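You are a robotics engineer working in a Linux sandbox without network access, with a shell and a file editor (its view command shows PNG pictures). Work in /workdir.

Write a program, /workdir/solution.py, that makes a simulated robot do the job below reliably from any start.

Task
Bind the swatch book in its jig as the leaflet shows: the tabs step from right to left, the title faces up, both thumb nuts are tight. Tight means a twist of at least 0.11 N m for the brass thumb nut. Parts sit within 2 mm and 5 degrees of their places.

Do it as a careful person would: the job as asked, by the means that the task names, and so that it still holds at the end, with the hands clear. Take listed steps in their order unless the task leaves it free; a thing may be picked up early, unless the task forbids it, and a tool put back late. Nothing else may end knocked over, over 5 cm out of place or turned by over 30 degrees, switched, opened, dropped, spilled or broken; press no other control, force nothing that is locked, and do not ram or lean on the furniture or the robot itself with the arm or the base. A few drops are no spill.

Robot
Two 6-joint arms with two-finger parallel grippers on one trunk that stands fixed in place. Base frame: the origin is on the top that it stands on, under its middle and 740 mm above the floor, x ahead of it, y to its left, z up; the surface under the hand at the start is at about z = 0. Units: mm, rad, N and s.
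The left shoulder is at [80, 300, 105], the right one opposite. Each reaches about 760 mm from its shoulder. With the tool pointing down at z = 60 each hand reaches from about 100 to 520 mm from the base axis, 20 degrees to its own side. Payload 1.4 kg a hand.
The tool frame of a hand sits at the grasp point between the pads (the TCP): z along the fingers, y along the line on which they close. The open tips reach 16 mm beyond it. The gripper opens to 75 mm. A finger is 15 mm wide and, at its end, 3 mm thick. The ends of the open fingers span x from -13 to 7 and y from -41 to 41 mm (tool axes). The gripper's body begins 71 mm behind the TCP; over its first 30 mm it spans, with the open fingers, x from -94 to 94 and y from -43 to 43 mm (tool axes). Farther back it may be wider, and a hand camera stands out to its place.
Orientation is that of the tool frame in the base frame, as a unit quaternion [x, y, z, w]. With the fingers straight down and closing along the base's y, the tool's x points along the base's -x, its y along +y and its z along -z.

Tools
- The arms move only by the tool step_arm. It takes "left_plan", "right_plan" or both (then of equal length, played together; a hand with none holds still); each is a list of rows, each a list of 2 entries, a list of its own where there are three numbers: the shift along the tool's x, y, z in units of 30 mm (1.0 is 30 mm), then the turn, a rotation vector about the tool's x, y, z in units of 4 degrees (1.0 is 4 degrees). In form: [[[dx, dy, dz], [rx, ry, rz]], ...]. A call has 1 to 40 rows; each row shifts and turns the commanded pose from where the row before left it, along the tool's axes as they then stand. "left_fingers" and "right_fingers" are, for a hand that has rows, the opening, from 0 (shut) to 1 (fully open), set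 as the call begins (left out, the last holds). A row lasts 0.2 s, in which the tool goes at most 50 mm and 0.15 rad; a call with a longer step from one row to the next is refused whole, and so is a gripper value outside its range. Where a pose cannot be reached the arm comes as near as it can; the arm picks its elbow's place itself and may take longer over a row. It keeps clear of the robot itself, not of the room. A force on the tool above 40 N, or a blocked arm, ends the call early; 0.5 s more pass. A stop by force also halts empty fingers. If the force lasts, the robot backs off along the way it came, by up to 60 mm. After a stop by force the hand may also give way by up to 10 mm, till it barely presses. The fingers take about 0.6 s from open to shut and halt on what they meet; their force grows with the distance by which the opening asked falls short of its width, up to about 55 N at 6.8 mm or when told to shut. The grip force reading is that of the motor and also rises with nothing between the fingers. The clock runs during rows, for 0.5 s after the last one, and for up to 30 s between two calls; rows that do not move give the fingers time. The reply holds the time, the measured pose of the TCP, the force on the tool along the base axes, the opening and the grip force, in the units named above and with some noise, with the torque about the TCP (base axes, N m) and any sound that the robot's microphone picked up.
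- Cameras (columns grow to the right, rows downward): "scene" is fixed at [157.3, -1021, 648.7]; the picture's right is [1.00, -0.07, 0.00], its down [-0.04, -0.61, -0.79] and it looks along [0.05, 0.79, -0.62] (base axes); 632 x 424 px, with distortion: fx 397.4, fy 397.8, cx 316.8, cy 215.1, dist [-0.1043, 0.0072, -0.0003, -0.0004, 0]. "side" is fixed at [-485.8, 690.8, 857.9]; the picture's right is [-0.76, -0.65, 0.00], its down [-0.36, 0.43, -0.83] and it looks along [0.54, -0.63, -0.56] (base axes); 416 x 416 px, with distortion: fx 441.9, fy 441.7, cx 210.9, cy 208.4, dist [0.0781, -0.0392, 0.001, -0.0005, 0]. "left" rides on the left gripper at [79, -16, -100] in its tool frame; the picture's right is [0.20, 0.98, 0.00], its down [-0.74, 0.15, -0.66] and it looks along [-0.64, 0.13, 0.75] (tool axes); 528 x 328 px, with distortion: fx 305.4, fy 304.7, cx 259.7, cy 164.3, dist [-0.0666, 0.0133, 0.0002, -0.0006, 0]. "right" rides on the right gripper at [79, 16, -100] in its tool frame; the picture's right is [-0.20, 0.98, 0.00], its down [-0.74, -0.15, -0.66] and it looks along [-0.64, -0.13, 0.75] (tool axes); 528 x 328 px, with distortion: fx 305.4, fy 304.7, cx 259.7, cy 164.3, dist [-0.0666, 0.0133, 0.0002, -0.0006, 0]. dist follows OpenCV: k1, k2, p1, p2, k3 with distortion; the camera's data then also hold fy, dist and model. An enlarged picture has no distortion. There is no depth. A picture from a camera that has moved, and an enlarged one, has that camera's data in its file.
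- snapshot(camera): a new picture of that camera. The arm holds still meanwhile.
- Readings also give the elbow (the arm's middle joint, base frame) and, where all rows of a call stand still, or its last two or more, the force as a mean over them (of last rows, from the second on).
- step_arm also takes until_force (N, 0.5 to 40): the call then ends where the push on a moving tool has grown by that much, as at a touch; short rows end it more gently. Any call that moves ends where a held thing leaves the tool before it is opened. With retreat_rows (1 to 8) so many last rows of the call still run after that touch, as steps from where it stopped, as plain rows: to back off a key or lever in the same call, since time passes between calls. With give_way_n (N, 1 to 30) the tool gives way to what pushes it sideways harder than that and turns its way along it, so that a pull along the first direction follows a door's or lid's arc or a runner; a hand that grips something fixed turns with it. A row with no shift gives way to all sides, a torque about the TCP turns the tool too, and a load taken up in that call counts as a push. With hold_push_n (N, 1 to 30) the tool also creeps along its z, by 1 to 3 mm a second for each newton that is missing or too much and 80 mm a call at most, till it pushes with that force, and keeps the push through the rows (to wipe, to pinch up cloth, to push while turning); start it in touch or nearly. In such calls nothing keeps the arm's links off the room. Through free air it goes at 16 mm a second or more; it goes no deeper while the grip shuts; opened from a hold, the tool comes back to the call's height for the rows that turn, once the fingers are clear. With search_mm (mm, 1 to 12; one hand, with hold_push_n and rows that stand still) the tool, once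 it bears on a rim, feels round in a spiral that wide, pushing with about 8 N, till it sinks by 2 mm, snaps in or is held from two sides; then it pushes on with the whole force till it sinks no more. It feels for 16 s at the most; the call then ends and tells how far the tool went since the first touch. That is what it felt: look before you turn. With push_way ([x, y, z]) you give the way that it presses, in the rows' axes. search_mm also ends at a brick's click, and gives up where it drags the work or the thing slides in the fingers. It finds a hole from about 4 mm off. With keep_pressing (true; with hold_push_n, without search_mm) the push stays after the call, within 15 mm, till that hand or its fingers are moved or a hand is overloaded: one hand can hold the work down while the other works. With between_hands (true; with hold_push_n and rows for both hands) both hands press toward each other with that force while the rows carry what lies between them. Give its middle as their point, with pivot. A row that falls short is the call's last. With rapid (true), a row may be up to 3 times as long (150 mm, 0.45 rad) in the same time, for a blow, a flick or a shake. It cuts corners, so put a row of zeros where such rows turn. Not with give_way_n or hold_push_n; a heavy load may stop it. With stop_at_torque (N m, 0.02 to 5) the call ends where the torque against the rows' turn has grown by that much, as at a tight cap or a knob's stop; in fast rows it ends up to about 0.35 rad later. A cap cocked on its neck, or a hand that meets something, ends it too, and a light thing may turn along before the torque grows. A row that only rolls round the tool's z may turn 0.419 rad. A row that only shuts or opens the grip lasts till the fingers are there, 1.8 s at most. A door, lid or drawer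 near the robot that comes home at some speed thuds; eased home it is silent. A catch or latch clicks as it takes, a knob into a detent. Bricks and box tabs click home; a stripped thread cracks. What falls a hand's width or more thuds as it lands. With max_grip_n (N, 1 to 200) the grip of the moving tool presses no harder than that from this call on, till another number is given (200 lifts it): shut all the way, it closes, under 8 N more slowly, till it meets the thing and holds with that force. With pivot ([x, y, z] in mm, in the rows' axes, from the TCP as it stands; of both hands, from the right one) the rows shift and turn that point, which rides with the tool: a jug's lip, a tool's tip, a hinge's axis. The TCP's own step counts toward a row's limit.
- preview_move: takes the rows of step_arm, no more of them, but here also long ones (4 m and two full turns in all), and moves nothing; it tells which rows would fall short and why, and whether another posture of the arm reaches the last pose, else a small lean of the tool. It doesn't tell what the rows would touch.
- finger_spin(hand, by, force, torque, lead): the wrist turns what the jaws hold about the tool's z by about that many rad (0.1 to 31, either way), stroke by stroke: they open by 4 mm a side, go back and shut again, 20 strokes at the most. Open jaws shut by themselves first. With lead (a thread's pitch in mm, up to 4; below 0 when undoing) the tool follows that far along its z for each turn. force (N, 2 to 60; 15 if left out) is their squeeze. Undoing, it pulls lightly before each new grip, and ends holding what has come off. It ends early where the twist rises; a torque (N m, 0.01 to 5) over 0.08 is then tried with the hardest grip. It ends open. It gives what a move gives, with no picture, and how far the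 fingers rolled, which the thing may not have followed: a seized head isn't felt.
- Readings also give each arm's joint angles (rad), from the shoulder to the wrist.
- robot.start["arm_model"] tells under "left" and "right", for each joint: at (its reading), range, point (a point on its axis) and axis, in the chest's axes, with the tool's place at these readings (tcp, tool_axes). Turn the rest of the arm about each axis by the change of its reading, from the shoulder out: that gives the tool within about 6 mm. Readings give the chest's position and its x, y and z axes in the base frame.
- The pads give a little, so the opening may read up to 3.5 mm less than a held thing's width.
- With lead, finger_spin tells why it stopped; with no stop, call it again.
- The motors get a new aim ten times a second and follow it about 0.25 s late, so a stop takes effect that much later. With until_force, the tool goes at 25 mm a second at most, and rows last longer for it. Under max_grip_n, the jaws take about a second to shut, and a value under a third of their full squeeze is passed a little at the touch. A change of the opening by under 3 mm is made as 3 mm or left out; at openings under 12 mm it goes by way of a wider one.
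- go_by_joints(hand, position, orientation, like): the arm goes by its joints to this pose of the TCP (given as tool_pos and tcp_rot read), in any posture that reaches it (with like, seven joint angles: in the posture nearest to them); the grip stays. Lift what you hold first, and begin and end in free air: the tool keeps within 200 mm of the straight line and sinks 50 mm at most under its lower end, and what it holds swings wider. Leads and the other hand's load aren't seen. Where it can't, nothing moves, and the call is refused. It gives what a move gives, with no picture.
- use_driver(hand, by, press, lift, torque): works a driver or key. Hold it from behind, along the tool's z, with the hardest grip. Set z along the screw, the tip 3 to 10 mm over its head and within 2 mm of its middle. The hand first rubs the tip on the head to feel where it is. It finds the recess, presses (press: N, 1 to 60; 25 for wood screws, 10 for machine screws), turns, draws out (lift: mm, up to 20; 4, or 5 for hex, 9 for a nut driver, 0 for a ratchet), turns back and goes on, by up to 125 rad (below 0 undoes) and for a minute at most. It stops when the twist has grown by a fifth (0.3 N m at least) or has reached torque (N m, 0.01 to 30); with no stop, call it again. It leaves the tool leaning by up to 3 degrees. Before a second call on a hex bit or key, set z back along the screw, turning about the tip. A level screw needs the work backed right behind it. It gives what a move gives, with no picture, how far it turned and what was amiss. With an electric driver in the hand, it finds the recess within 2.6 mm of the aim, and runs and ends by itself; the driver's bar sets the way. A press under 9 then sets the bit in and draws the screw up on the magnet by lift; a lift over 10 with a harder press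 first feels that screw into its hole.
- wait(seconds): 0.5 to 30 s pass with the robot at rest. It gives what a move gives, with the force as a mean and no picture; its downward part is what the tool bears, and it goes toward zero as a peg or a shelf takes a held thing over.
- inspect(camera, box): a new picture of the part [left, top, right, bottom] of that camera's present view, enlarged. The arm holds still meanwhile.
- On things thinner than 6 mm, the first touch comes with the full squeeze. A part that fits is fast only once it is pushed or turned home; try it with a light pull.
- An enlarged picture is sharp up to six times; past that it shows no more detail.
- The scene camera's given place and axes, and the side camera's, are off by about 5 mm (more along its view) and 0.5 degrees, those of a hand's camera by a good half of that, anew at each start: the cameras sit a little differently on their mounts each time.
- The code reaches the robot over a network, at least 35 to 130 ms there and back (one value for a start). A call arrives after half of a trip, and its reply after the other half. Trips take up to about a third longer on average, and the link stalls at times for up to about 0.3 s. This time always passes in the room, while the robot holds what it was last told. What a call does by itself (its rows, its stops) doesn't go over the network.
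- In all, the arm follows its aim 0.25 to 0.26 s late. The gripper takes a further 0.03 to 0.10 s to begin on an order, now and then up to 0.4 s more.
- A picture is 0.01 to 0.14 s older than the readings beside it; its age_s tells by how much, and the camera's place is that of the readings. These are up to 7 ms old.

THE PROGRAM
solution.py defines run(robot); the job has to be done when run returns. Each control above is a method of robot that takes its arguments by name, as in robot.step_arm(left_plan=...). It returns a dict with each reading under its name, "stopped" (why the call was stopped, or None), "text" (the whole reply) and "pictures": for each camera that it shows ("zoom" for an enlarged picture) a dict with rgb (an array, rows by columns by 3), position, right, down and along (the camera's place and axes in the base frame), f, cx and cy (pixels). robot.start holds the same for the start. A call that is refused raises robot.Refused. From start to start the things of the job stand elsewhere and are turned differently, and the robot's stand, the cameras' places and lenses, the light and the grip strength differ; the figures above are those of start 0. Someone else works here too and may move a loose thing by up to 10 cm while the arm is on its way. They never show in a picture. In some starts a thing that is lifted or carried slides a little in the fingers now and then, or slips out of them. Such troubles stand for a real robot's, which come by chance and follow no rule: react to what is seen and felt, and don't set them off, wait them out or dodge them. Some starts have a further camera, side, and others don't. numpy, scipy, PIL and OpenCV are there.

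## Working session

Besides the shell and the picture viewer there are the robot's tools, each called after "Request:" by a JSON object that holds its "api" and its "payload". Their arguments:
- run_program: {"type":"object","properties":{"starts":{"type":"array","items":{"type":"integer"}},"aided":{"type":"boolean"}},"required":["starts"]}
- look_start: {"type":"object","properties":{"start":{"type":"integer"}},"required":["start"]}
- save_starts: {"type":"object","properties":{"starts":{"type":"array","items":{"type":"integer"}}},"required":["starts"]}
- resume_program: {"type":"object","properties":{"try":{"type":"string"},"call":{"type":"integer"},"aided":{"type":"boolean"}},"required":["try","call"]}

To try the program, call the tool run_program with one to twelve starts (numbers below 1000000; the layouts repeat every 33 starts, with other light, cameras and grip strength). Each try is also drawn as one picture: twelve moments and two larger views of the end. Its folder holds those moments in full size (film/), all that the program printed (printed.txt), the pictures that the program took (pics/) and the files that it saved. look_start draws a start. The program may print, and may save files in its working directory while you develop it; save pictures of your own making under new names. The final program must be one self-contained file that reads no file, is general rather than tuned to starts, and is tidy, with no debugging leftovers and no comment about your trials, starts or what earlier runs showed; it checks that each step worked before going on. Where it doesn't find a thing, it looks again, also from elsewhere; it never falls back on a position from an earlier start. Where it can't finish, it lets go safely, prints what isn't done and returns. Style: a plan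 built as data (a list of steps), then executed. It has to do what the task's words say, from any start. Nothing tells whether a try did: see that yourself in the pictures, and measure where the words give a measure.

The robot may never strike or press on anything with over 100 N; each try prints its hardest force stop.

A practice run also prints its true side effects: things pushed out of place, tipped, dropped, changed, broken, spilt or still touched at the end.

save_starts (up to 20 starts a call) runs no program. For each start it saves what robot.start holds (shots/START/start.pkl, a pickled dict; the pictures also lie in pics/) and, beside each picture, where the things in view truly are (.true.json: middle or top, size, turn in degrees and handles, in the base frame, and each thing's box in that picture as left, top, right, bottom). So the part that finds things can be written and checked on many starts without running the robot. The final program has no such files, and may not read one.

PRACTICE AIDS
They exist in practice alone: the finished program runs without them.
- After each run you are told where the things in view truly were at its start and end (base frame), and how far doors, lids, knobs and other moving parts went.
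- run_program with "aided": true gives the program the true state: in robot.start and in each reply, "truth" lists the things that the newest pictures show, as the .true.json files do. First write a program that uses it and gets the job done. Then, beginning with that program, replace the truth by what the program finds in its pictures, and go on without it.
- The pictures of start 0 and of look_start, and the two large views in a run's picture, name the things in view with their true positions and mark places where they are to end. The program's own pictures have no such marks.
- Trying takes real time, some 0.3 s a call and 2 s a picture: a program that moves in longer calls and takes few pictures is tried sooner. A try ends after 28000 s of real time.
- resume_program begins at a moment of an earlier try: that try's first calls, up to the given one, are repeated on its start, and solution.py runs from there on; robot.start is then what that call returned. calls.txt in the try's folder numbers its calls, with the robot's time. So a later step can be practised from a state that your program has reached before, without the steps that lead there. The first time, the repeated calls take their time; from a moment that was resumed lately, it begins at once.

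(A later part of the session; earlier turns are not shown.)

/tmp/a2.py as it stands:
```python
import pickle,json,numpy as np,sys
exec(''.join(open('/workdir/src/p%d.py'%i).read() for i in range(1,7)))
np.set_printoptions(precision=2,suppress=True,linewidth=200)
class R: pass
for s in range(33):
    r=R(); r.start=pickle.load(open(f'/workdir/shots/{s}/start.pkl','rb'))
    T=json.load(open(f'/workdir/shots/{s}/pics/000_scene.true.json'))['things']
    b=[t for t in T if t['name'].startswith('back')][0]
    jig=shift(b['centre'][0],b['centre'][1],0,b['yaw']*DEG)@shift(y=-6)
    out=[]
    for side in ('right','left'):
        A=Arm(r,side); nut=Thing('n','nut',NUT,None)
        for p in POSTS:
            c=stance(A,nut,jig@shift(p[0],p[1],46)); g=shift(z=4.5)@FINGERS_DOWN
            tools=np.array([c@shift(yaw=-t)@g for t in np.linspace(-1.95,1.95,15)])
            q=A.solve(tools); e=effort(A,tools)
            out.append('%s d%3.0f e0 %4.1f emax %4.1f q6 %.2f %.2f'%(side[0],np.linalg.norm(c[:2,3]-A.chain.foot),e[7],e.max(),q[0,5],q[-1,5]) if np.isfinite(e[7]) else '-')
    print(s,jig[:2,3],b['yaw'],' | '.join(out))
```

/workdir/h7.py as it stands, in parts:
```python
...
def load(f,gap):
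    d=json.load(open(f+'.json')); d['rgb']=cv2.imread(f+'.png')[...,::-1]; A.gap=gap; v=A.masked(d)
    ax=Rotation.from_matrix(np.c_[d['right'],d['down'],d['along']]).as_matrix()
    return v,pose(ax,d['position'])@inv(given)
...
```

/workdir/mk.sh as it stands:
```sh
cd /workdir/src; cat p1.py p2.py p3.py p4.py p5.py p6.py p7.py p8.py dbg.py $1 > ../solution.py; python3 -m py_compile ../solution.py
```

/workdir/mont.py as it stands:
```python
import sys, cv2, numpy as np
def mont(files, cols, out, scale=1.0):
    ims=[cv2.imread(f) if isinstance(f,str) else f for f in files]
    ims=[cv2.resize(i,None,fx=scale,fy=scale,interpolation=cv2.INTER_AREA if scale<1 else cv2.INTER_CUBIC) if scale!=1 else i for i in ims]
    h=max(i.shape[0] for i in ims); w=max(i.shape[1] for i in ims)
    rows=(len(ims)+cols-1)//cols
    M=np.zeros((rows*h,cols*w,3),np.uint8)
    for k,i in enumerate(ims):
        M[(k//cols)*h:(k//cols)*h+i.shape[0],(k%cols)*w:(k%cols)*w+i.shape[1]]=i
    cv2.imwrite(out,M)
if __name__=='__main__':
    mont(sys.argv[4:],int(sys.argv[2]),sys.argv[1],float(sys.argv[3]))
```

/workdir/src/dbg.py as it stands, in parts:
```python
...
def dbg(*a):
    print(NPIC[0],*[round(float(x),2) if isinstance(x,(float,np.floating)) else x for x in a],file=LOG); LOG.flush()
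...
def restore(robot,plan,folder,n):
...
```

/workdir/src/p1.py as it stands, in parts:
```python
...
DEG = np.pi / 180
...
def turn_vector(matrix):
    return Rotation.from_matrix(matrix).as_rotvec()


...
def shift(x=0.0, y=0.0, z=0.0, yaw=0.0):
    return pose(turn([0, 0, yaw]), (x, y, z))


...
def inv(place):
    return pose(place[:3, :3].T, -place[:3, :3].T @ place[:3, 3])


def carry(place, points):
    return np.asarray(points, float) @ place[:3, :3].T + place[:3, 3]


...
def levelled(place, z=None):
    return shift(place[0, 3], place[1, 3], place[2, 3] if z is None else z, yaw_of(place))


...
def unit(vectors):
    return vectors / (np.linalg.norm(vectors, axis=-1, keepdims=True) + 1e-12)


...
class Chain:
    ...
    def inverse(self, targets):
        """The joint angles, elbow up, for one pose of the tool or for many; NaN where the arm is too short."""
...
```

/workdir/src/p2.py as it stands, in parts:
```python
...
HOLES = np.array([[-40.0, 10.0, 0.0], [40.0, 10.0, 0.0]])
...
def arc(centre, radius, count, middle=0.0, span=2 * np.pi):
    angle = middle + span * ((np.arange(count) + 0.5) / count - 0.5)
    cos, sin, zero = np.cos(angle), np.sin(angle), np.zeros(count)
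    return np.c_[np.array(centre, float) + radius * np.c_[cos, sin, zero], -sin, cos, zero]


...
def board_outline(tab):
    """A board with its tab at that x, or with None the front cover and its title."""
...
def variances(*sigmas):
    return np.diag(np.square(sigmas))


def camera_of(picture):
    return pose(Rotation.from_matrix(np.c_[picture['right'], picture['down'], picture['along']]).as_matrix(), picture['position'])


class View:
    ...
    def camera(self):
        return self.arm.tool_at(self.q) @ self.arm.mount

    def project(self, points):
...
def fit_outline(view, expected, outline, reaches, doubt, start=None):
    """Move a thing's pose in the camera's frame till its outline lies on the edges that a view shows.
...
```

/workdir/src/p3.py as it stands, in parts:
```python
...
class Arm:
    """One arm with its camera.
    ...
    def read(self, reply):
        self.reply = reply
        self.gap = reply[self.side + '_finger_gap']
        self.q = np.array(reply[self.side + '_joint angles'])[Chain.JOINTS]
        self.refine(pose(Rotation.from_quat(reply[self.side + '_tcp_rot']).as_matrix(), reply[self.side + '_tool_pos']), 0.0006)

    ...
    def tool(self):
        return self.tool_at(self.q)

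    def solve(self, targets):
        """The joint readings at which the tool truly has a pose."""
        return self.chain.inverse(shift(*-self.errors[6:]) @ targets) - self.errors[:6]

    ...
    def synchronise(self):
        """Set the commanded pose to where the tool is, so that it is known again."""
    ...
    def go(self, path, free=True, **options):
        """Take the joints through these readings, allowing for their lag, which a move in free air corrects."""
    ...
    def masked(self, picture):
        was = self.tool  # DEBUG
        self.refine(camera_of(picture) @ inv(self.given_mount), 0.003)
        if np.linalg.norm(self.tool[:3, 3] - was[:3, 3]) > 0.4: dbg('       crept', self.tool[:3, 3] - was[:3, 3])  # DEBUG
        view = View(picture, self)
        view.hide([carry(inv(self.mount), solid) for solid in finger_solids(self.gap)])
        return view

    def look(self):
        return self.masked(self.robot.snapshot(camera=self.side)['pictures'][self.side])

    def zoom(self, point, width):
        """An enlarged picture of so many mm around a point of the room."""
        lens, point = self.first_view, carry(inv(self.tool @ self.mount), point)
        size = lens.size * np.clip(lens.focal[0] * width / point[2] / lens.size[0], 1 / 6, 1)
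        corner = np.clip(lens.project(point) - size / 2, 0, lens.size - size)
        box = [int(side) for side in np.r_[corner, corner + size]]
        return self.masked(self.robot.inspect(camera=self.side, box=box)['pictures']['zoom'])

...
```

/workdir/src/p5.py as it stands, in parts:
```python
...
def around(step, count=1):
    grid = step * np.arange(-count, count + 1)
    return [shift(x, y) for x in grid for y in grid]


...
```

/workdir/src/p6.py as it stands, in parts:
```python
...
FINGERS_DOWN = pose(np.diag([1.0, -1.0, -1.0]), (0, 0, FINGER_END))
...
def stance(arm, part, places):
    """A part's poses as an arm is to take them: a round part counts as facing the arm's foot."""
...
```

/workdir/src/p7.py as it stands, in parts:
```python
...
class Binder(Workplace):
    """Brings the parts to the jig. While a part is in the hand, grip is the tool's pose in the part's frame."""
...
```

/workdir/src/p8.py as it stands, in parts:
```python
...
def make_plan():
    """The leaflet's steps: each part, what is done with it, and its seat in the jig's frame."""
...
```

```bash
cd /workdir && python3 - <<'EOF'
import re
s=open('/tmp/a2.py').read()
s=s.replace("""    T=json.load(open(f'/workdir/shots/{s}/pics/000_scene.true.json'))['things']
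    b=[t for t in T if t['name'].startswith('back')][0]
""","""    import glob
    T=sum([json.load(open(f))['things'] for f in glob.glob(f'/workdir/shots/{s}/pics/*.true.json')],[])
    b=[t for t in T if t['name'].startswith('back')]
    if not b: print(s,'none',sorted({t['name'] for t in T})); continue
    b=b[0]
""")
open('/tmp/a2.py','w').write(s)
EOF
python3 /tmp/a2.py
```

```text
0 [ 258. -220.] -90.0 r d245 e0  0.7 emax  0.9 q6 -1.77 1.77 | r d218 e0  0.7 emax  0.8 q6 -1.75 1.75 | - | -
1 none ['black swatch board', 'blue swatch board', 'brass thumb nut', 'brown front cover', 'green swatch board', 'leaflet', 'orange swatch board', 'purple swatch board', 'red swatch board', 'silver washer', 'slatted rest', 'teal swatch board', 'white swatch board', 'yellow swatch board']
2 none ['black swatch board', 'blue swatch board', 'brass thumb nut', 'brown front cover', 'green swatch board', 'orange swatch board', 'purple swatch board', 'red swatch board', 'silver washer', 'slatted rest', 'teal swatch board', 'white swatch board', 'yellow swatch board']
3 none ['black swatch board', 'blue swatch board', 'brass thumb nut', 'brown front cover', 'green swatch board', 'orange swatch board', 'purple swatch board', 'red swatch board', 'silver washer', 'slatted rest', 'teal swatch board', 'white swatch board', 'yellow swatch board']
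4 none ['black swatch board', 'blue swatch board', 'brass thumb nut', 'brown front cover', 'green swatch board', 'orange swatch board', 'purple swatch board', 'red swatch board', 'silver washer', 'slatted rest', 'teal swatch board', 'white swatch board', 'yellow swatch board']
5 [ 258. -220.] -90.0 r d245 e0  0.7 emax  0.9 q6 -1.77 1.77 | r d218 e0  0.7 emax  0.8 q6 -1.75 1.75 | - | -
6 none ['black swatch board', 'blue swatch board', 'brass thumb nut', 'brown front cover', 'green swatch board', 'orange swatch board', 'purple swatch board', 'red swatch board', 'silver washer', 'slatted rest', 'teal swatch board', 'white swatch board', 'yellow swatch board']
7 [ 258. -220.] -90.0 r d245 e0  0.7 emax  0.9 q6 -1.77 1.77 | r d217 e0  0.7 emax  0.8 q6 -1.75 1.75 | - | -
8 [ 258. -220.] -90.0 r d245 e0  0.7 emax  0.9 q6 -1.77 1.77 | r d218 e0  0.7 emax  0.8 q6 -1.75 1.75 | - | -
9 none ['black swatch board', 'blue swatch board', 'brass thumb nut', 'brown front cover', 'green swatch board', 'orange swatch board', 'purple swatch board', 'red swatch board', 'silver washer', 'slatted rest', 'teal swatch board', 'white swatch board', 'yellow swatch board']
10 [ 258. -220.] -90.0 r d245 e0  0.7 emax  0.9 q6 -1.77 1.77 | r d218 e0  0.7 emax  0.8 q6 -1.75 1.75 | - | -
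11 none ['black swatch board', 'blue swatch board', 'brass thumb nut', 'brown front cover', 'green swatch board', 'orange swatch board', 'purple swatch board', 'red swatch board', 'silver washer', 'slatted rest', 'teal swatch board', 'white swatch board', 'yellow swatch board']
12 none ['black swatch board', 'blue swatch board', 'brass thumb nut', 'brown front cover', 'green swatch board', 'orange swatch board', 'purple swatch board', 'red swatch board', 'silver washer', 'slatted rest', 'teal swatch board', 'white swatch board', 'yellow swatch board']
13 none ['black swatch board', 'blue swatch board', 'brass thumb nut', 'brown front cover', 'green swatch board', 'orange swatch board', 'purple swatch board', 'red swatch board', 'silver washer', 'slatted rest', 'teal swatch board', 'white swatch board', 'yellow swatch board']
14 [ 258. -220.] -90.0 r d245 e0  0.7 emax  0.9 q6 -1.77 1.77 | r d218 e0  0.7 emax  0.8 q6 -1.75 1.75 | - | -
15 [ 258. -220.] -90.0 r d245 e0  0.7 emax  0.9 q6 -1.77 1.77 | r d218 e0  0.7 emax  0.8 q6 -1.75 1.75 | - | -
16 [ 258. -220.] -90.0 r d245 e0  0.7 emax  0.9 q6 -1.77 1.77 | r d218 e0  0.7 emax  0.8 q6 -1.75 1.75 | - | -
17 [ 258. -220.] -90.0 r d245 e0  0.7 emax  0.9 q6 -1.77 1.77 | r d218 e0  0.7 emax  0.8 q6 -1.75 1.75 | - | -
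18 [ 258. -220.] -90.0 r d245 e0  0.7 emax  0.9 q6 -1.77 1.77 | r d218 e0  0.7 emax  0.8 q6 -1.75 1.75 | - | -
19 [ 258. -220.] -90.0 r d245 e0  0.7 emax  0.9 q6 -1.77 1.77 | r d218 e0  0.7 emax  0.8 q6 -1.75 1.75 | - | -
20 none ['binding post carton', 'black swatch board', 'blue swatch board', 'brass thumb nut', 'brown front cover', 'green swatch board', 'orange swatch board', 'purple swatch board', 'red swatch board', 'silver washer', 'slatted rest', 'teal swatch board', 'white swatch board', 'yellow swatch board']
21 none ['black swatch board', 'blue swatch board', 'brass thumb nut', 'brown front cover', 'green swatch board', 'orange swatch board', 'purple swatch board', 'red swatch board', 'silver washer', 'slatted rest', 'teal swatch board', 'white swatch board', 'yellow swatch board']
22 [ 258. -220.] -90.0 r d245 e0  0.7 emax  0.9 q6 -1.77 1.77 | r d218 e0  0.7 emax  0.8 q6 -1.75 1.75 | - | -
23 [ 258. -220.] -90.0 r d246 e0  0.7 emax  0.9 q6 -1.77 1.77 | r d218 e0  0.7 emax  0.8 q6 -1.75 1.75 | - | -
24 none ['black swatch board', 'blue swatch board', 'brass thumb nut', 'brown front cover', 'green swatch board', 'orange swatch board', 'purple swatch board', 'red swatch board', 'silver washer', 'slatted rest', 'teal swatch board', 'white swatch board', 'yellow swatch board']
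25 [ 258. -220.] -90.0 r d245 e0  0.7 emax  0.9 q6 -1.77 1.77 | r d218 e0  0.7 emax  0.8 q6 -1.75 1.75 | - | -
26 [ 258. -220.] -90.0 r d245 e0  0.7 emax  0.9 q6 -1.77 1.77 | r d218 e0  0.7 emax  0.8 q6 -1.75 1.75 | - | -
27 none ['black swatch board', 'blue swatch board', 'brass thumb nut', 'brown front cover', 'cloth offcut carton', 'green swatch board', 'orange swatch board', 'purple swatch board', 'red swatch board', 'silver washer', 'slatted rest', 'teal swatch board', 'white swatch board', 'yellow swatch board']
28 none ['black swatch board', 'blue swatch board', 'brass thumb nut', 'brown front cover', 'green swatch board', 'orange swatch board', 'purple swatch board', 'red swatch board', 'silver washer', 'slatted rest', 'teal swatch board', 'white swatch board', 'yellow swatch board']
29 none ['black swatch board', 'blue swatch board', 'brass thumb nut', 'brown front cover', 'green swatch board', 'orange swatch board', 'purple swatch board', 'red swatch board', 'silver washer', 'slatted rest', 'teal swatch board', 'white swatch board', 'yellow swatch board']
30 [ 258. -220.] -90.0 r d245 e0  0.7 emax  0.9 q6 -1.77 1.77 | r d218 e0  0.7 emax  0.8 q6 -1.75 1.75 | - | -
31 none ['binding post carton', 'black swatch board', 'blue swatch board', 'brass thumb nut', 'brown front cover', 'green swatch board', 'leaflet', 'orange swatch board', 'purple swatch board', 'red swatch board', 'silver washer', 'teal swatch board', 'white swatch board', 'yellow swatch board']
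32 [ 258. -220.] -90.0 r d245 e0  0.7 emax  0.9 q6 -1.77 1.77 | r d218 e0  0.7 emax  0.8 q6 -1.75 1.75 | - | -
```

```bash
cd /workdir && for d in runs/009_* runs/012_*; do echo $d; (grep -i -m1 jig $d/log.txt $d/printed.txt 2>/dev/null | cut -c1-160); done; cat src/e12.py | head -30
```

```text
runs/009_start0
runs/009_start1
runs/009_start15
runs/009_start20
runs/009_start31
runs/009_start8
runs/012_start1
runs/012_start1/printed.txt:['jig', 'brown'] None
runs/012_start12
runs/012_start12/printed.txt:['jig'] None
runs/012_start2
runs/012_start20
runs/012_start27
runs/012_start4
def run(robot):
    st=pickle.load(open('/workdir/shots/0/start.pkl','rb'))
    def rep(tag,r):
        dbg(tag,r['time_s'],np.array(r['right_tool_pos']),'q6 %.3f'%r['right_joint angles'][6],'F',r['right_ft_force'],'T',r['right_wrist_torque'],'gap',r['right_finger_gap'],r['right_grasp_force'],r['stopped'],[l for l in r['text'].split('\n') if not l.startswith(('time_s', 'left_', 'right_', 'chest', 'right joints allow', 'left joints allow'))])
        return r
    def roll(a,dz=0,rate=0.4,**k):
        n=int(abs(a)/rate)+1
        return robot.step_arm(right_plan=[[[0,0,dz/30/n],[0,0,a/n/(4*DEG)]]]*n,**k)
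    def fing(g,n=3,**k): return robot.step_arm(right_plan=[[[0,0,0],[0,0,0]]]*n,right_fingers=g/75,**k)
    def zoom(tag):
        p=robot.inspect(camera='right',box=[200,60,376,170])['pictures']['zoom']; cv2.imwrite('z_%s.png'%tag,p['rgb'][...,::-1])
    r=rep('start',fing(0,1)); zoom('start')
    r=rep('back',roll(-1.9-r['right_joint angles'][6])); zoom('back')
    for k in range(14):
        r=rep('fwd%d'%k,roll(1.85-r['right_joint angles'][6],0.45,rate=0.2,stop_at_torque=0.15))
        if r['stopped']: break
        rep('  open',fing(28)); 
        r=rep('  ret',roll(-1.85-r['right_joint angles'][6]))
        if k%3==0: zoom('s%d'%k)
        r=rep('  shut',fing(0))
    zoom('end')
    for k in range(6):
        rep('more',roll(0.02))
    rep('  open',fing(28)); 
    r=rep('up',robot.step_arm(right_plan=[[[0,0,-0.5],[0,0,0]]]))
    for k in range(5):
        p=robot.inspect(camera='right',box=[200,40,376,150]); 
        r=rep('  ret',roll(-1.8+0.9*k-r['right_joint angles'][6]))
    robot.inspect(camera='right',box=[200,40,376,150])
```

```bash
cd /workdir && ls runs/012_start4 runs/012_start2 | head -30; cat runs/012_start4/printed.txt runs/012_start27/printed.txt runs/012_start1/printed.txt| cut -c1-200 | head -30; python3 - <<'EOF'
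import json,glob
for s in (1,2,4,12,27):
    for f in sorted(glob.glob(f'/workdir/runs/012_start{s}/pics/*.true.json'))[:40]:
        T=json.load(open(f))['things']
        b=[(t['name'],t['centre'],t['yaw']) for t in T if t['name'].startswith('back') or 'jig' in t['name']]
        if b: print(s,b); break
    else: print(s,'none',len(glob.glob(f'/workdir/runs/012_start{s}/pics/*')))
EOF
```

```text
runs/012_start2:
calls.txt
film
film.png
pics
printed.txt
solution.py
sv.pkl

runs/012_start4:
calls.txt
film
film.png
pics
printed.txt
solution.py
sv.pkl
[True, True]
['red'] [ 268.82 -217.81   -0.     -0.     -0.     -1.58]
[True, True]
[] [ 2.738e+02  3.015e+01 -1.000e-02 -0.000e+00  0.000e+00 -1.580e+00]
[True, True]
['jig', 'brown'] None
1 none 32
2 none 32
4 none 32
12 none 32
27 none 32
```

```bash
cd /workdir && ls runs/027_start0/d00* runs/024_start0/d01*; python3 mont.py v/m.png 2 0.8 runs/027_start0/d000* runs/027_start0/d001* runs/027_start0/d002* runs/024_start0/d013* runs/024_start0/d014* runs/028_start0/d003*
```

```text
runs/024_start0/d010_frontcover.jpg
runs/024_start0/d011_hold.jpg
runs/024_start0/d012_frontcover.jpg
runs/024_start0/d013_hold.jpg
runs/024_start0/d014_frontcover.jpg
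runs/027_start0/d000_hold.jpg
runs/027_start0/d001_frontcover.jpg
runs/027_start0/d002_firstnut.jpg
runs/027_start0/d003_firstnut.jpg
runs/027_start0/d004_firstnut.jpg
runs/027_start0/d005_firstnut.jpg
runs/027_start0/d006_firstnut.jpg
runs/027_start0/d007_firstnut.jpg
runs/027_start0/d008_firstnut.jpg
runs/027_start0/d009_firstnut.jpg
```

View /workdir/v/m.png

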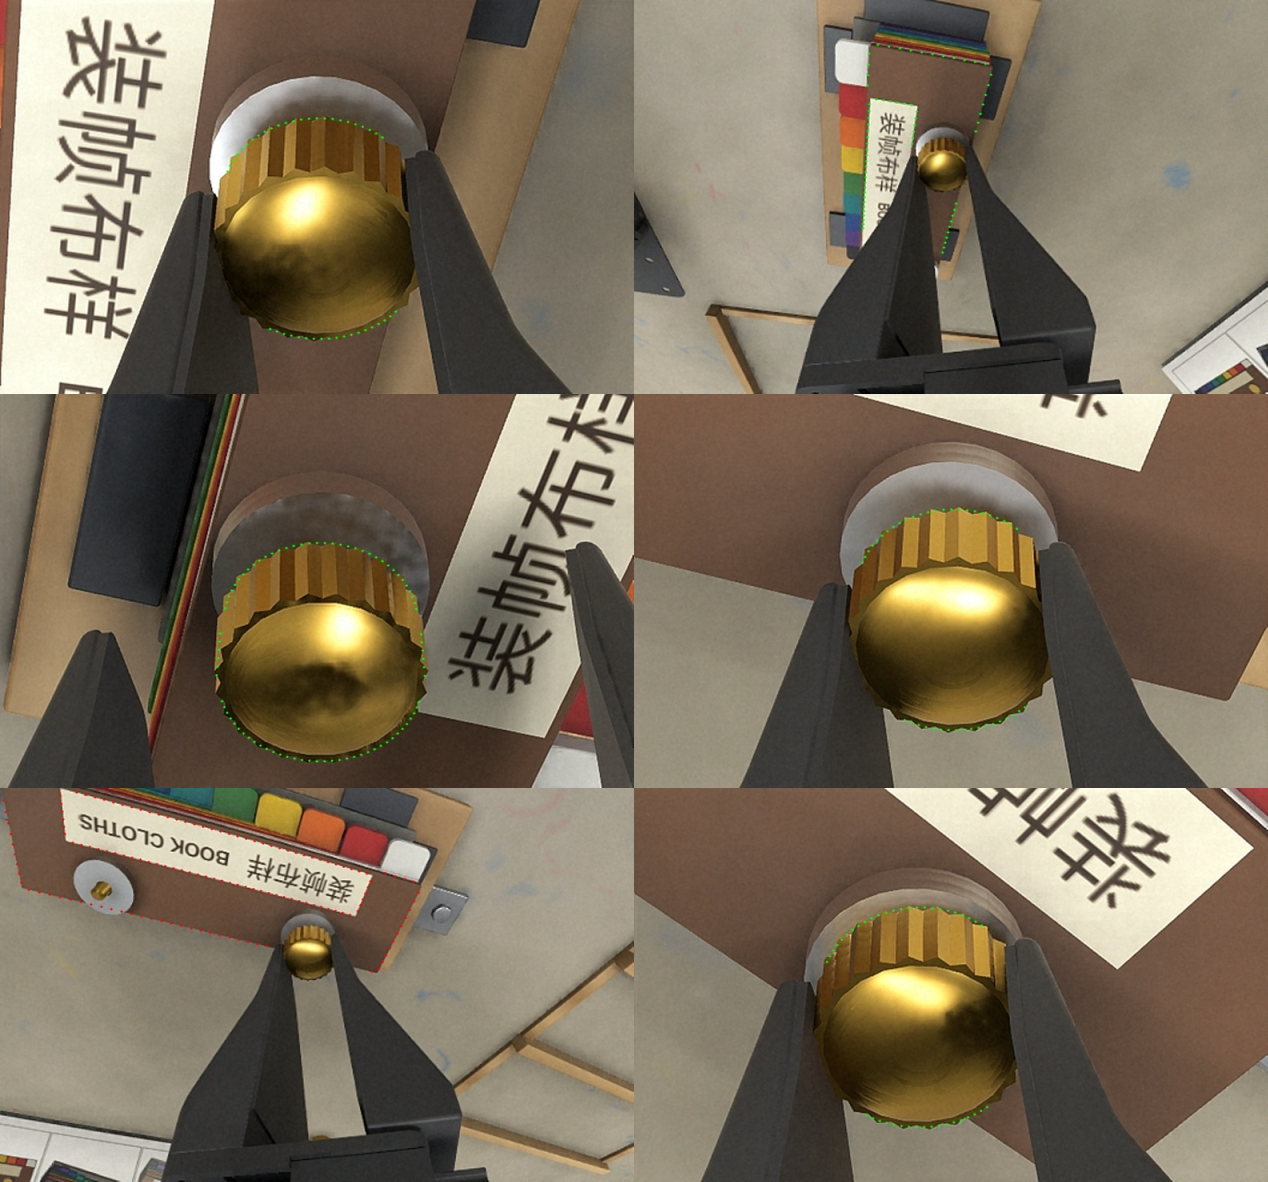

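```bash
cd /workdir && cat > src/e19.py <<'EOF'
Binder.screw=None
def run(robot):
    plan=make_plan(); W=restore(robot,plan,'027_start0',669); A=W.arm; s=plan[12]; robot=W.robot; nut=s.part
    A.friction=np.array([0.009, 0.02, 0.018, 0.02, 0.014, 0.017])
    A.grip(44); A.sag=np.zeros(6); A.synchronise()
    grip=shift(z=4.5)@FINGERS_DOWN
    rec=[]
    def orbit(a,b,rise=0):
        c=stance(A,nut,levelled(nut.place))
        return A.solve(np.array([c@shift(z=rise,yaw=-t)@grip for t in np.linspace(a,b,int(abs(b-a)/.11)+2)[1:]]))
    def seen(a):
        view=A.zoom(nut.place[:3,3],62); exp=inv(view.camera)@nut.place
        fit=max((fit_outline(view,exp,nut_outline,(2,1,.7),variances(4,4,2,.02,.02,.01),exp@st) for st in around(3)),key=lambda f:f.count)
        v2=A.look(); cov=W.stack[-1]; e2=inv(v2.camera)@cov.place
        f2=max((fit_outline(v2,e2,cov.outline,(3,1.5,.7),variances(4,4,3,.02,.02,.02),e2@st) for st in around(3)),key=lambda f:f.count)
        dbg('%.2f'%a,'tool-map',(A.tool@inv(grip))[:3,3]-nut.place[:3,3],'nut seen-map',(view.camera@fit.place)[:3,3]-nut.place[:3,3],'%.2f'%fit.share,
            'cover post',carry(v2.camera@f2.place,HOLES[0])-carry(cov.place,HOLES[0]),turn_vector((v2.camera@f2.place)[:3,:3]@cov.place[:3,:3].T)/DEG,'%.2f'%f2.share,f2.count,'lag',(A.command-A.q)*100)
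    a=-1.55; seen(a)
    for b in list(np.arange(-1.0,1.9,.7))+list(np.arange(1.1,-1.8,-.7))+[-1.0,1.8]:
        A.go(orbit(a,b,0),free=False); a=b; seen(a)
EOF
sh mk.sh e19.py
```

```text
(no output)
```

Request:
{"api": "resume_program", "payload": {"try": "027_start0", "call": 669}}

```text
start 0: the program ran to its end; ended at 1424 s after 40 calls; force stops 0; side effects: none; picture: runs/029_start0/film.png
truly, at the start (base frame, mm): black swatch board middle [169.0, -523.0, 14.0], turned -177.0 degrees; purple swatch board middle [241.0, 141.0, 14.0], turned 169.0 degrees; blue swatch board middle [349.0, -447.0, 14.0], turned 2.0 degrees; teal swatch board middle [415.0, 94.0, 14.0], turned -10.0 degrees; green swatch board middle [169.0, -437.0, 14.0], turned -179.0 degrees; yellow swatch board middle [257.0, 226.0, 14.0], turned 171.0 degrees; orange swatch board middle [350.0, -533.0, 14.0], turned -1.0 degrees; red swatch board middle [221.0, 45.0, 14.0], turned -13.0 degrees; white swatch board middle [171.0, -621.0, 14.0], turned 0.0 degrees; brown front cover middle [433.0, 184.0, 14.0], turned -13.0 degrees; silver washer middle [350.0, 25.0, 14.0], turned -101.0 degrees; silver washer middle [301.0, -613.0, 14.0], turned -89.0 degrees; brass thumb nut middle [517.0, -100.0, 6.0], turned -174.0 degrees; brass thumb nut middle [510.0, -355.0, 6.0], turned -109.0 degrees; back cover middle [264.0, -220.0, 30.0], turned -90.0 degrees; slatted rest middle [328.0, 118.0, 6.0], turned -101.0 degrees
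truly, at the end (base frame, mm): black swatch board middle [264.0, -219.0, 12.0], turned -90.0 degrees; purple swatch board middle [263.0, -219.0, 15.0], turned -90.0 degrees; blue swatch board middle [264.0, -219.0, 18.0], turned -90.0 degrees; teal swatch board middle [263.0, -219.0, 21.0], turned -90.0 degrees; green swatch board middle [264.0, -219.0, 24.0], turned -90.0 degrees; yellow swatch board middle [264.0, -219.0, 27.0], turned -90.0 degrees; orange swatch board middle [264.0, -219.0, 30.0], turned -90.0 degrees; red swatch board middle [264.0, -219.0, 33.0], turned -90.0 degrees; white swatch board middle [264.0, -220.0, 36.0], turned -90.0 degrees; brown front cover middle [269.0, -219.0, 39.0], turned -90.0 degrees; silver washer middle [279.0, -260.0, 43.0], turned -99.0 degrees; silver washer middle [280.0, -180.0, 43.0], turned -9.0 degrees; brass thumb nut middle [517.0, -100.0, 6.0], turned -174.0 degrees; brass thumb nut middle [280.0, -180.0, 51.0], turned -54.0 degrees; back cover middle [264.0, -220.0, 29.0], turned -90.0 degrees; slatted rest middle [328.0, 118.0, 6.0], turned -101.0 degrees
```

```bash
cd /workdir; cat runs/029_start0/log.txt
```

```text
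0 -1.55 tool-map [-0.29 -2.05  0.34] nut seen-map [-0.63 -1.14  0.13] 0.98 cover post [-0.55 -0.12  1.88] [ 0.13 -1.42 -0.18] 0.95 79 lag [ 0.13  0.14 -0.01 -0.12 -0.19  0.05]
0        crept [0.02 0.18 0.4 ]
0 -1.00 tool-map [-0.8  -0.79 -0.71] nut seen-map [ 1.05 -0.26 -2.27] 0.86 cover post [-0.13  1.26 -0.66] [ 0.62 -0.38 -0.61] 0.96 71 lag [-0.66  1.93 -2.03 -2.11 -1.16  1.84]
0 -0.30 tool-map [ 0.11 -0.94 -1.25] nut seen-map [ 1.81 -2.61 -0.13] 0.94 cover post [ 0.71 -0.56 -0.14] [ 0.8   0.01 -0.49] 0.92 95 lag [-0.77  2.08 -2.4  -1.42  1.12  1.76]
0 0.40 tool-map [-1.34 -0.96 -2.39] nut seen-map [ 0.87 -3.78 -0.03] 0.96 cover post [-0.75 -1.19  0.41] [ 0.71  0.11 -0.57] 0.95 135 lag [-0.72 -2.78  1.51  1.9  -1.33  1.66]
0 1.10 tool-map [-3.04 -0.61 -1.75] nut seen-map [ 1.2  -4.92 -0.36] 0.98 cover post [ 0.14 -2.85 -0.95] [ 0.33 -1.1  -0.73] 0.94 103 lag [-1.02 -2.34  1.29  1.47 -1.4   1.13]
0 1.80 tool-map [ 0.55  0.81 -0.2 ] nut seen-map [ 1.48 -4.6   0.38] 0.88 cover post [ 0.51 -0.19  0.34] [ 0.41 -0.26 -0.57] 0.95 94 lag [-0.96 -2.29  1.95 -1.85 -1.17  1.5 ]
0 1.10 tool-map [-2.25 -1.18 -1.5 ] nut seen-map [ 2.22 -3.35 -0.59] 0.93 cover post [ 0.56 -0.05  0.22] [ 0.78 -0.02 -0.01] 0.94 104 lag [ 0.96  2.31 -2.78 -1.83  1.28 -1.74]
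0 0.40 tool-map [-0.24  0.31 -0.65] nut seen-map [ 0.59 -3.08 -0.08] 0.94 cover post [-0.95 -0.52  0.23] [ 0.44  0.11 -0.04] 0.96 136 lag [ 0.67  1.54 -1.6   1.83  1.24 -1.88]
0 -0.30 tool-map [-0.8  -0.6  -2.28] nut seen-map [ 0.08 -2.78  0.25] 0.93 cover post [-1.08 -0.68  0.23] [0.61 0.1  0.09] 0.94 97 lag [ 0.87 -2.9   1.71  1.94  1.24 -1.93]
0 -1.00 tool-map [-2.58 -1.67 -1.36] nut seen-map [-0.3  -1.65 -0.37] 0.85 cover post [-1.15  0.57 -0.31] [ 0.37 -0.52 -0.09] 0.96 71 lag [ 0.79 -2.07  1.18  1.56  1.35 -1.46]
0 -1.70 tool-map [-1.29  0.49 -0.48] nut seen-map [-0.22 -0.84  0.42] 0.85 cover post [0.08 0.48 2.27] [-0.09 -1.69  0.24] 0.96 82 lag [ 0.49 -1.99  1.61 -2.08  1.46 -1.87]
0 -1.00 tool-map [-0.4  -0.57 -0.41] nut seen-map [ 1.08 -1.96 -0.03] 0.95 cover post [ 0.35  0.62 -0.6 ] [ 0.43 -0.53 -0.59] 0.96 70 lag [-0.84  2.01 -2.   -1.96  1.32  1.48]
0 1.80 tool-map [ 0.39 -0.36 -0.86] nut seen-map [ 1.2  -1.18  4.15] 0.71 cover post [ 0.74 -0.83 -0.18] [ 0.2   0.03 -0.67] 0.96 99 lag [-1.   -2.16  1.67 -1.83  1.02  0.86]
```

```bash
cd /workdir && ls runs/029_start0/pics | head -8; ls runs/029_start0/pics | wc -l; cat runs/029_start0/pics/$(ls runs/029_start0/pics | grep zoom | grep json | head -1); echo; cat runs/029_start0/pics/$(ls runs/029_start0/pics | grep right | grep json | head -1); python3 - <<'EOF'
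import pickle,numpy as np
np.set_printoptions(precision=2,suppress=True)
st=pickle.load(open('/workdir/runs/027_start0/ck_669.pkl','rb'))
for i in (0,10,11,12,13): print(i,st['things'][i][0][:3,3], st['things'][i][0]@np.array([-40,10,0,1]))
print(st['post'][:3,3])
EOF
```

```text
739_zoom.json
739_zoom.png
740_right.json
740_right.png
742_zoom.json
742_zoom.png
743_right.json
743_right.png
52
{"position": [304.9, -259.7, 164.0], "right": [-0.9656, -0.2513, 0.0669], "down": [-0.1481, 0.7428, 0.6529], "along": [-0.2138, 0.6205, -0.7544], "f": 1241.5, "cx": 281.0, "cy": 292.6, "age_s": 0.031}
{"position": [304.9, -259.7, 164.0], "right": [-0.9656, -0.2513, 0.0669], "down": [-0.1481, 0.7428, 0.6529], "along": [-0.2138, 0.6205, -0.7544], "f": 305.4, "cx": 259.7, "cy": 164.3, "fy": 304.7, "dist": [-0.0666, 0.0133, 0.0002, -0.0006, 0], "model": "radial", "age_s": 0.037}0 [ 264.   -220.     -0.01] [ 274. -180.   -0.    1.]
10 [ 270.73 -220.62   37.36] [ 281.11 -180.72   37.6     1.  ]
11 [ 280. -180.   41.] [ 290. -140.   41.    1.]
12 [ 280. -260.   41.] [ 290. -220.   41.    1.]
13 [ 280.2  -178.67   44.94] [ 289.96 -138.62   43.92    1.  ]
[ 280.54 -179.3     0.02]
```

```bash
cd /workdir && cat > /tmp/a3.py <<'EOF'
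import pickle,json,glob,numpy as np,sys
exec(''.join(open('/workdir/src/p%d.py'%i).read() for i in range(1,7)))
np.set_printoptions(precision=2,suppress=True,linewidth=200)
class R: pass
r=R(); r.start=pickle.load(open('/workdir/runs/027_start0/start.pkl','rb'))
st=pickle.load(open('/workdir/runs/027_start0/ck_669.pkl','rb'))
A=Arm(r,'right'); A.__dict__.update(st['arms'][0]); A.gap=44
cover=st['things'][10][0]; nut=st['things'][13][0]
def load(f):
    p=json.load(open(f[:-4]+'.json')); p['rgb']=cv2.imread(f)[...,::-1]
    A.q=A.chain.inverse(camera_of(p)@inv(A.given_mount)); return A.masked(p)
def dbg(*a): pass
Z=sorted(glob.glob('/workdir/runs/029_start0/pics/*_zoom.png')); P=sorted(glob.glob('/workdir/runs/029_start0/pics/*_right.png'))
ims=[]
for z,p in list(zip(Z,P))[:8]:
    vz,vp=load(z),load(p)
    co=board_outline(None); e=inv(vp.camera)@cover
    f=max((fit_outline(vp,e,co,(3,1.5,.7),variances(4,4,3,.02,.02,.02),e@s) for s in around(3)),key=lambda f:f.count)
    seat=f.place@shift(-40,10,7)
    g=max((fit_outline(vz,seat,nut_outline,(2,1,.7),variances(4,4,.01,.001,.001,.001),seat@s) for s in around(3)),key=lambda f:f.count)
    h=max((fit_outline(vz,seat,nut_outline,(2,1,.7),variances(4,4,3,.001,.001,.001),seat@s) for s in around(3)),key=lambda f:f.count)
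    k=fit_outline(vz,f.place,co,(1.5,.7),variances(2,2,.01,.001,.001,.001))
    eye=inv(seat)[:3,3]
    print('eye',unit(eye),'nut z fixed',g.change[:3],'%.2f'%g.share,'free',h.change[:3],'%.2f'%h.share,'cover in zoom',k.change[:2],k.count)
    s=1.3; im=cv2.resize(vz.image[...,::-1].astype(np.uint8),None,fx=s,fy=s,interpolation=cv2.INTER_CUBIC)
    for pl,o,c in ((f.place,co,(0,255,0)),(seat,nut_outline,(0,0,255)),(seat@shift(z=-4),lambda e:np.vstack([arc((0,0,0),11,60),arc((0,0,4),11,60)]),(255,0,0))):
        for u in vz.project(carry(pl,o(inv(pl)[:3,3])[:,:3])): cv2.circle(im,tuple(np.round(((u+.5)*s-.5)*16).astype(int)),20,c,-1,cv2.LINE_AA,4)
    ims.append(im)
cv2.imwrite('/workdir/v/m.png',np.vstack([np.hstack(ims[0:2]),np.hstack(ims[3:5])]))
EOF
python3 /tmp/a3.py
```

```text
eye [0.54 0.17 0.82] nut z fixed [-0.25 -0.51 -0.  ] 0.82 free [-1.35 -0.94 -1.54] 0.92 cover in zoom [-0.22 -0.31] 29
eye [ 0.53 -0.15  0.83] nut z fixed [-0.44  0.01  0.  ] 0.92 free [-0.25 -0.04  0.28] 0.93 cover in zoom [-0.16 -0.1 ] 31
eye [ 0.3  -0.48  0.82] nut z fixed [-0.48  0.38 -0.  ] 0.96 free [-0.51  0.43 -0.06] 0.96 cover in zoom [-0.24  0.04] 33
eye [-0.09 -0.58  0.81] nut z fixed [0.23 0.61 0.  ] 0.96 free [0.22 0.59 0.02] 0.96 cover in zoom [0.03 0.17] 24
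eye [-0.44 -0.4   0.81] nut z fixed [0.37 0.87 0.  ] 0.87 free [-0.01  0.48  0.71] 0.94 cover in zoom [-0.35  0.29] 30
eye [-0.59 -0.05  0.81] nut z fixed [2.51 0.07 0.  ] 0.92 free [2.28 0.05 0.33] 0.93 cover in zoom [1.57 0.16] 40
eye [-0.43 -0.42  0.8 ] nut z fixed [ 0.77  0.49 -0.  ] 0.96 free [ 0.93  0.65 -0.3 ] 0.95 cover in zoom [0.19 0.23] 25
eye [-0.09 -0.57  0.82] nut z fixed [0.27 0.6  0.  ] 0.94 free [0.25 0.54 0.1 ] 0.93 cover in zoom [0.07 0.15] 25
```

View /workdir/v/m.png

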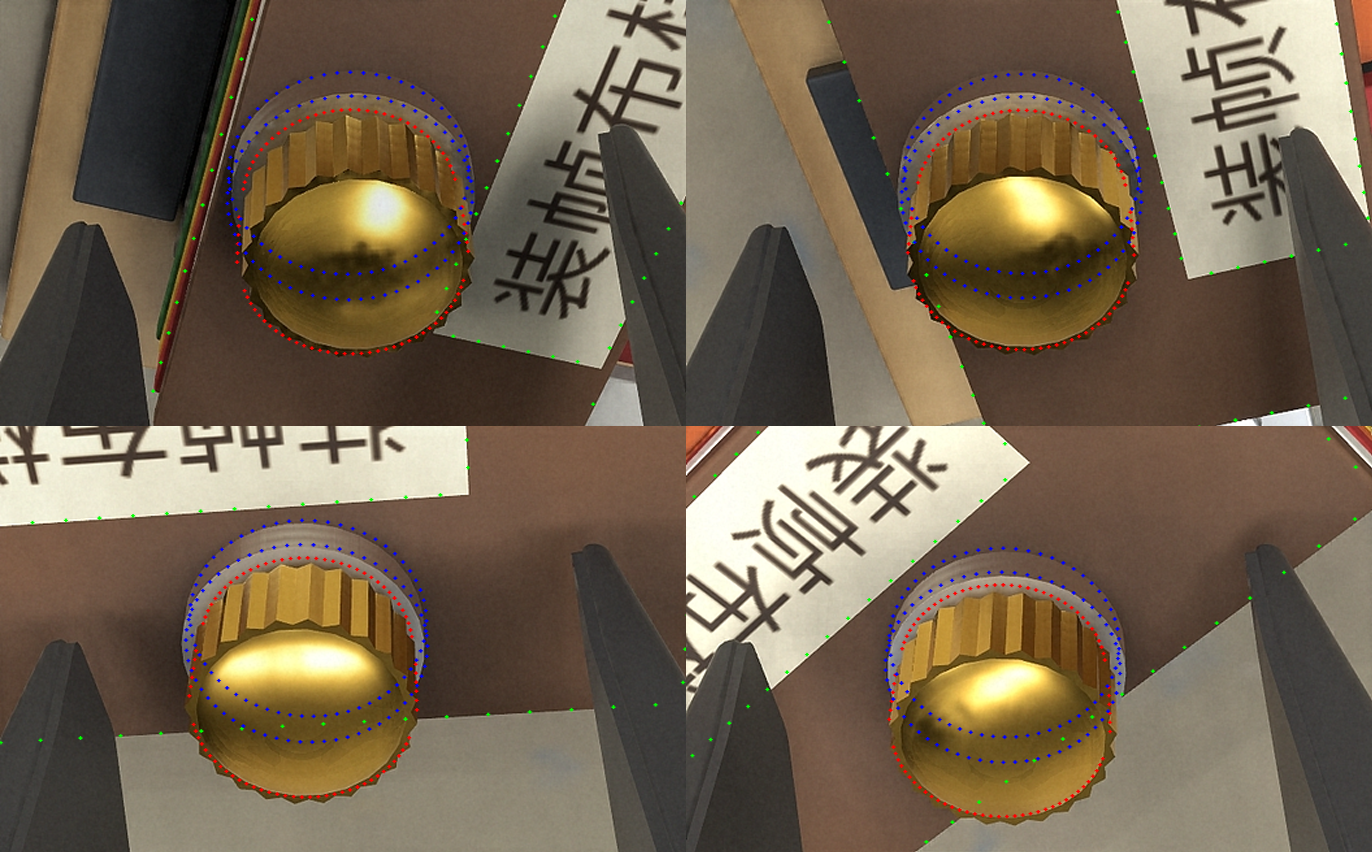

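```bash
cd /workdir && tail -25 runs/013_start0/solution.py; grep -n "find_mount" src/e*.py; grep -h -E "TEXT" runs/0*/log.txt | cut -c1-260 | sort | uniq | head -20
```

```text
D6=np.array([1,1,1,1/DEG,1/DEG,1/DEG])
G_,R_=(0,255,0),(0,0,255)
LOG=open('log.txt','w'); NPIC=[0]
def dbg(*a):
    print(NPIC[0],*[round(float(x),2) if isinstance(x,(float,np.floating)) else x for x in a],file=LOG); LOG.flush()
def pic(name,view,items,s=1.5):
    im=cv2.resize(view.image[...,::-1].astype(np.uint8),None,fx=s,fy=s,interpolation=cv2.INTER_CUBIC)
    for place,outline,c in items:
        uv=view.project(carry(place,outline(inv(place)[:3,3])[:,:3]))
        for u in uv[view.shows(uv)]: cv2.circle(im,tuple(np.round(((u+.5)*s-.5)*16).astype(int)),14,c,-1,cv2.LINE_AA,4)
    cv2.imwrite('d%03d_%s.jpg'%(NPIC[0],name.replace(' ','')),im); NPIC[0]+=1
Step = namedtuple('Step', 'part action seat')
NAMES='black purple blue teal green yellow orange red white'.split()
def run(robot):
    boards=[Thing(n,'board',BOARD,board_outline(67-16.75*i),67-16.75*i) for i,n in enumerate(NAMES)]+[Thing('brown','board',BOARD,board_outline(None))]
    plan=[Step(b,'thread',shift(0,6,11+3*k)) for k,b in enumerate(boards)]
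    plan+=[Step(Thing('washer%d'%k,'washer',WASHER,washer_outline),'thread',shift(*POSTS[k,:2],41)) for k in range(2)]
    plan+=[Step(Thing('nut%d'%k,'nut',NUT,nut_outline),'screw',shift(*POSTS[k,:2],45)) for k in range(2)]
    W=Binder(robot,[s.part for s in plan])
    dbg([a.find_mount(a.first_view) for a in W.arms])
    W.survey()
    dbg([t.name for t in W.things if t.place is None])
    pickle.dump(([(v.arm.side,v.q,v.image.astype(np.uint8),v.hidden) for v in W.views],robot.start),open('sv.pkl','wb'))
    for s in plan[:12]:
        W.bring(s); W.thread(s.seat)
src/e10.py:11:    for a in W.arms: a.find_mount(a.first_view); a.read(now)
src/e11.py:11:    for a in W.arms: a.find_mount(a.first_view); a.read(now)
src/e13.py:11:    for a in W.arms: a.find_mount(a.first_view); a.read(now)
src/e14.py:4:    A=Arm(robot,'right'); A.find_mount(A.first_view); A.read(now)
src/e6.py:4:    A=Arm(robot,'right'); print(A.find_mount(View(robot.start['pictures']['right'])))
src/e7.py:5:    A=Arm(robot,'right'); print(A.find_mount(View(robot.start['pictures']['right'])))
src/e8.py:6:    print([a.find_mount(a.first_view) for a in W.arms])
src/e9.py:9:    dbg([a.find_mount(a.first_view) for a in W.arms])
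0 TEXT right ["right hand out of reach, approached as far as the arm can: row 12 (row 12: the arm can't take that pose from this posture; short by 19.0 mm and 0.052 rad)"] [ 0.43  0.6   0.3   1.44  1.43 -0.99] [-0.73 -0.31  1.91  1.47  1.52  0.05]
0 TEXT right ['right hand out of reach, approached as far as the arm can: row 1 (row 1: joint 4 at its end (1 is at the shoulder); short by 19.0 mm and 0.087 rad)'] [0.06 1.15 0.32 1.48 0.49 0.3 ] [ 0.22 -0.16  1.65  1.56  2.32 -1.56]
0 TEXT right ['right hand out of reach, approached as far as the arm can: row 1 (row 1: joint 4 at its end (1 is at the shoulder); short by 27.0 mm and 0.105 rad)'] [ 0.57 -0.1   1.61  1.53  1.72 -0.3 ] [ 0.13 -0.11  1.56  1.48  0.83  1.62]
0 TEXT right ['right hand out of reach, approached as far as the arm can: row 1 (row 1: joint 4 at its end (1 is at the shoulder); short by 5.0 mm and 0.07 rad)'] [0.06 1.15 0.31 1.5  0.49 0.28] [ 0.22 -0.16  1.65  1.56  2.32 -1.56]
0 TEXT right ['right hand out of reach, approached as far as the arm can: row 11 (row 11: joint 6 at its end (1 is at the shoulder); short by 3.0 mm and 0.07 rad)'] [ 0.56 -0.1   1.64  0.65  1.51 -2.03] [ 1.   -0.13  1.63  1.54  2.29 -1.56]
0 TEXT right ['right hand out of reach, approached as far as the arm can: row 14 (row 14: joint 4 at its end (1 is at the shoulder); short by 12.0 mm and 0.105 rad)'] [ 0.57 -0.1   1.61  1.53  1.73 -0.31] [ 0.49 -0.05  1.54  1.57  0.85  1.57]
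0 TEXT right ['right hand out of reach, approached as far as the arm can: row 6 (row 6: joint 4 at its end (1 is at the shoulder); short by 32.0 mm and 0.087 rad)'] [0.06 1.14 0.33 1.46 0.49 0.3 ] [ 0.14 -0.14  1.62  1.57  0.84  1.64]
0 TEXT right ['stops so far: 1, the hardest at 46 N', 'stopped in row 13 (right hand): the force on the tool passed its limit at 46 N (the readings are from after the stop); the commanded pose is now the measured one'] [ 0.03  0.83  1.5  -0.29  0.66  1.76] [ 0
14 TEXT right ['stopped in row 31 (right hand): the held thing left the tool; the commanded pose is now the measured one'] [0.3  0.04 2.03 1.11 1.6  1.27] [ 0.31 -0.03  2.1   1.1   1.53  1.6 ]
4 TEXT right ['stopped in row 5 (right hand): the held thing left the tool; the commanded pose is now the measured one'] [-0.09  1.03  0.45  1.47  1.57  0.04] [ 1.34  0.01  2.21  0.83  1.52 -0.02]
```

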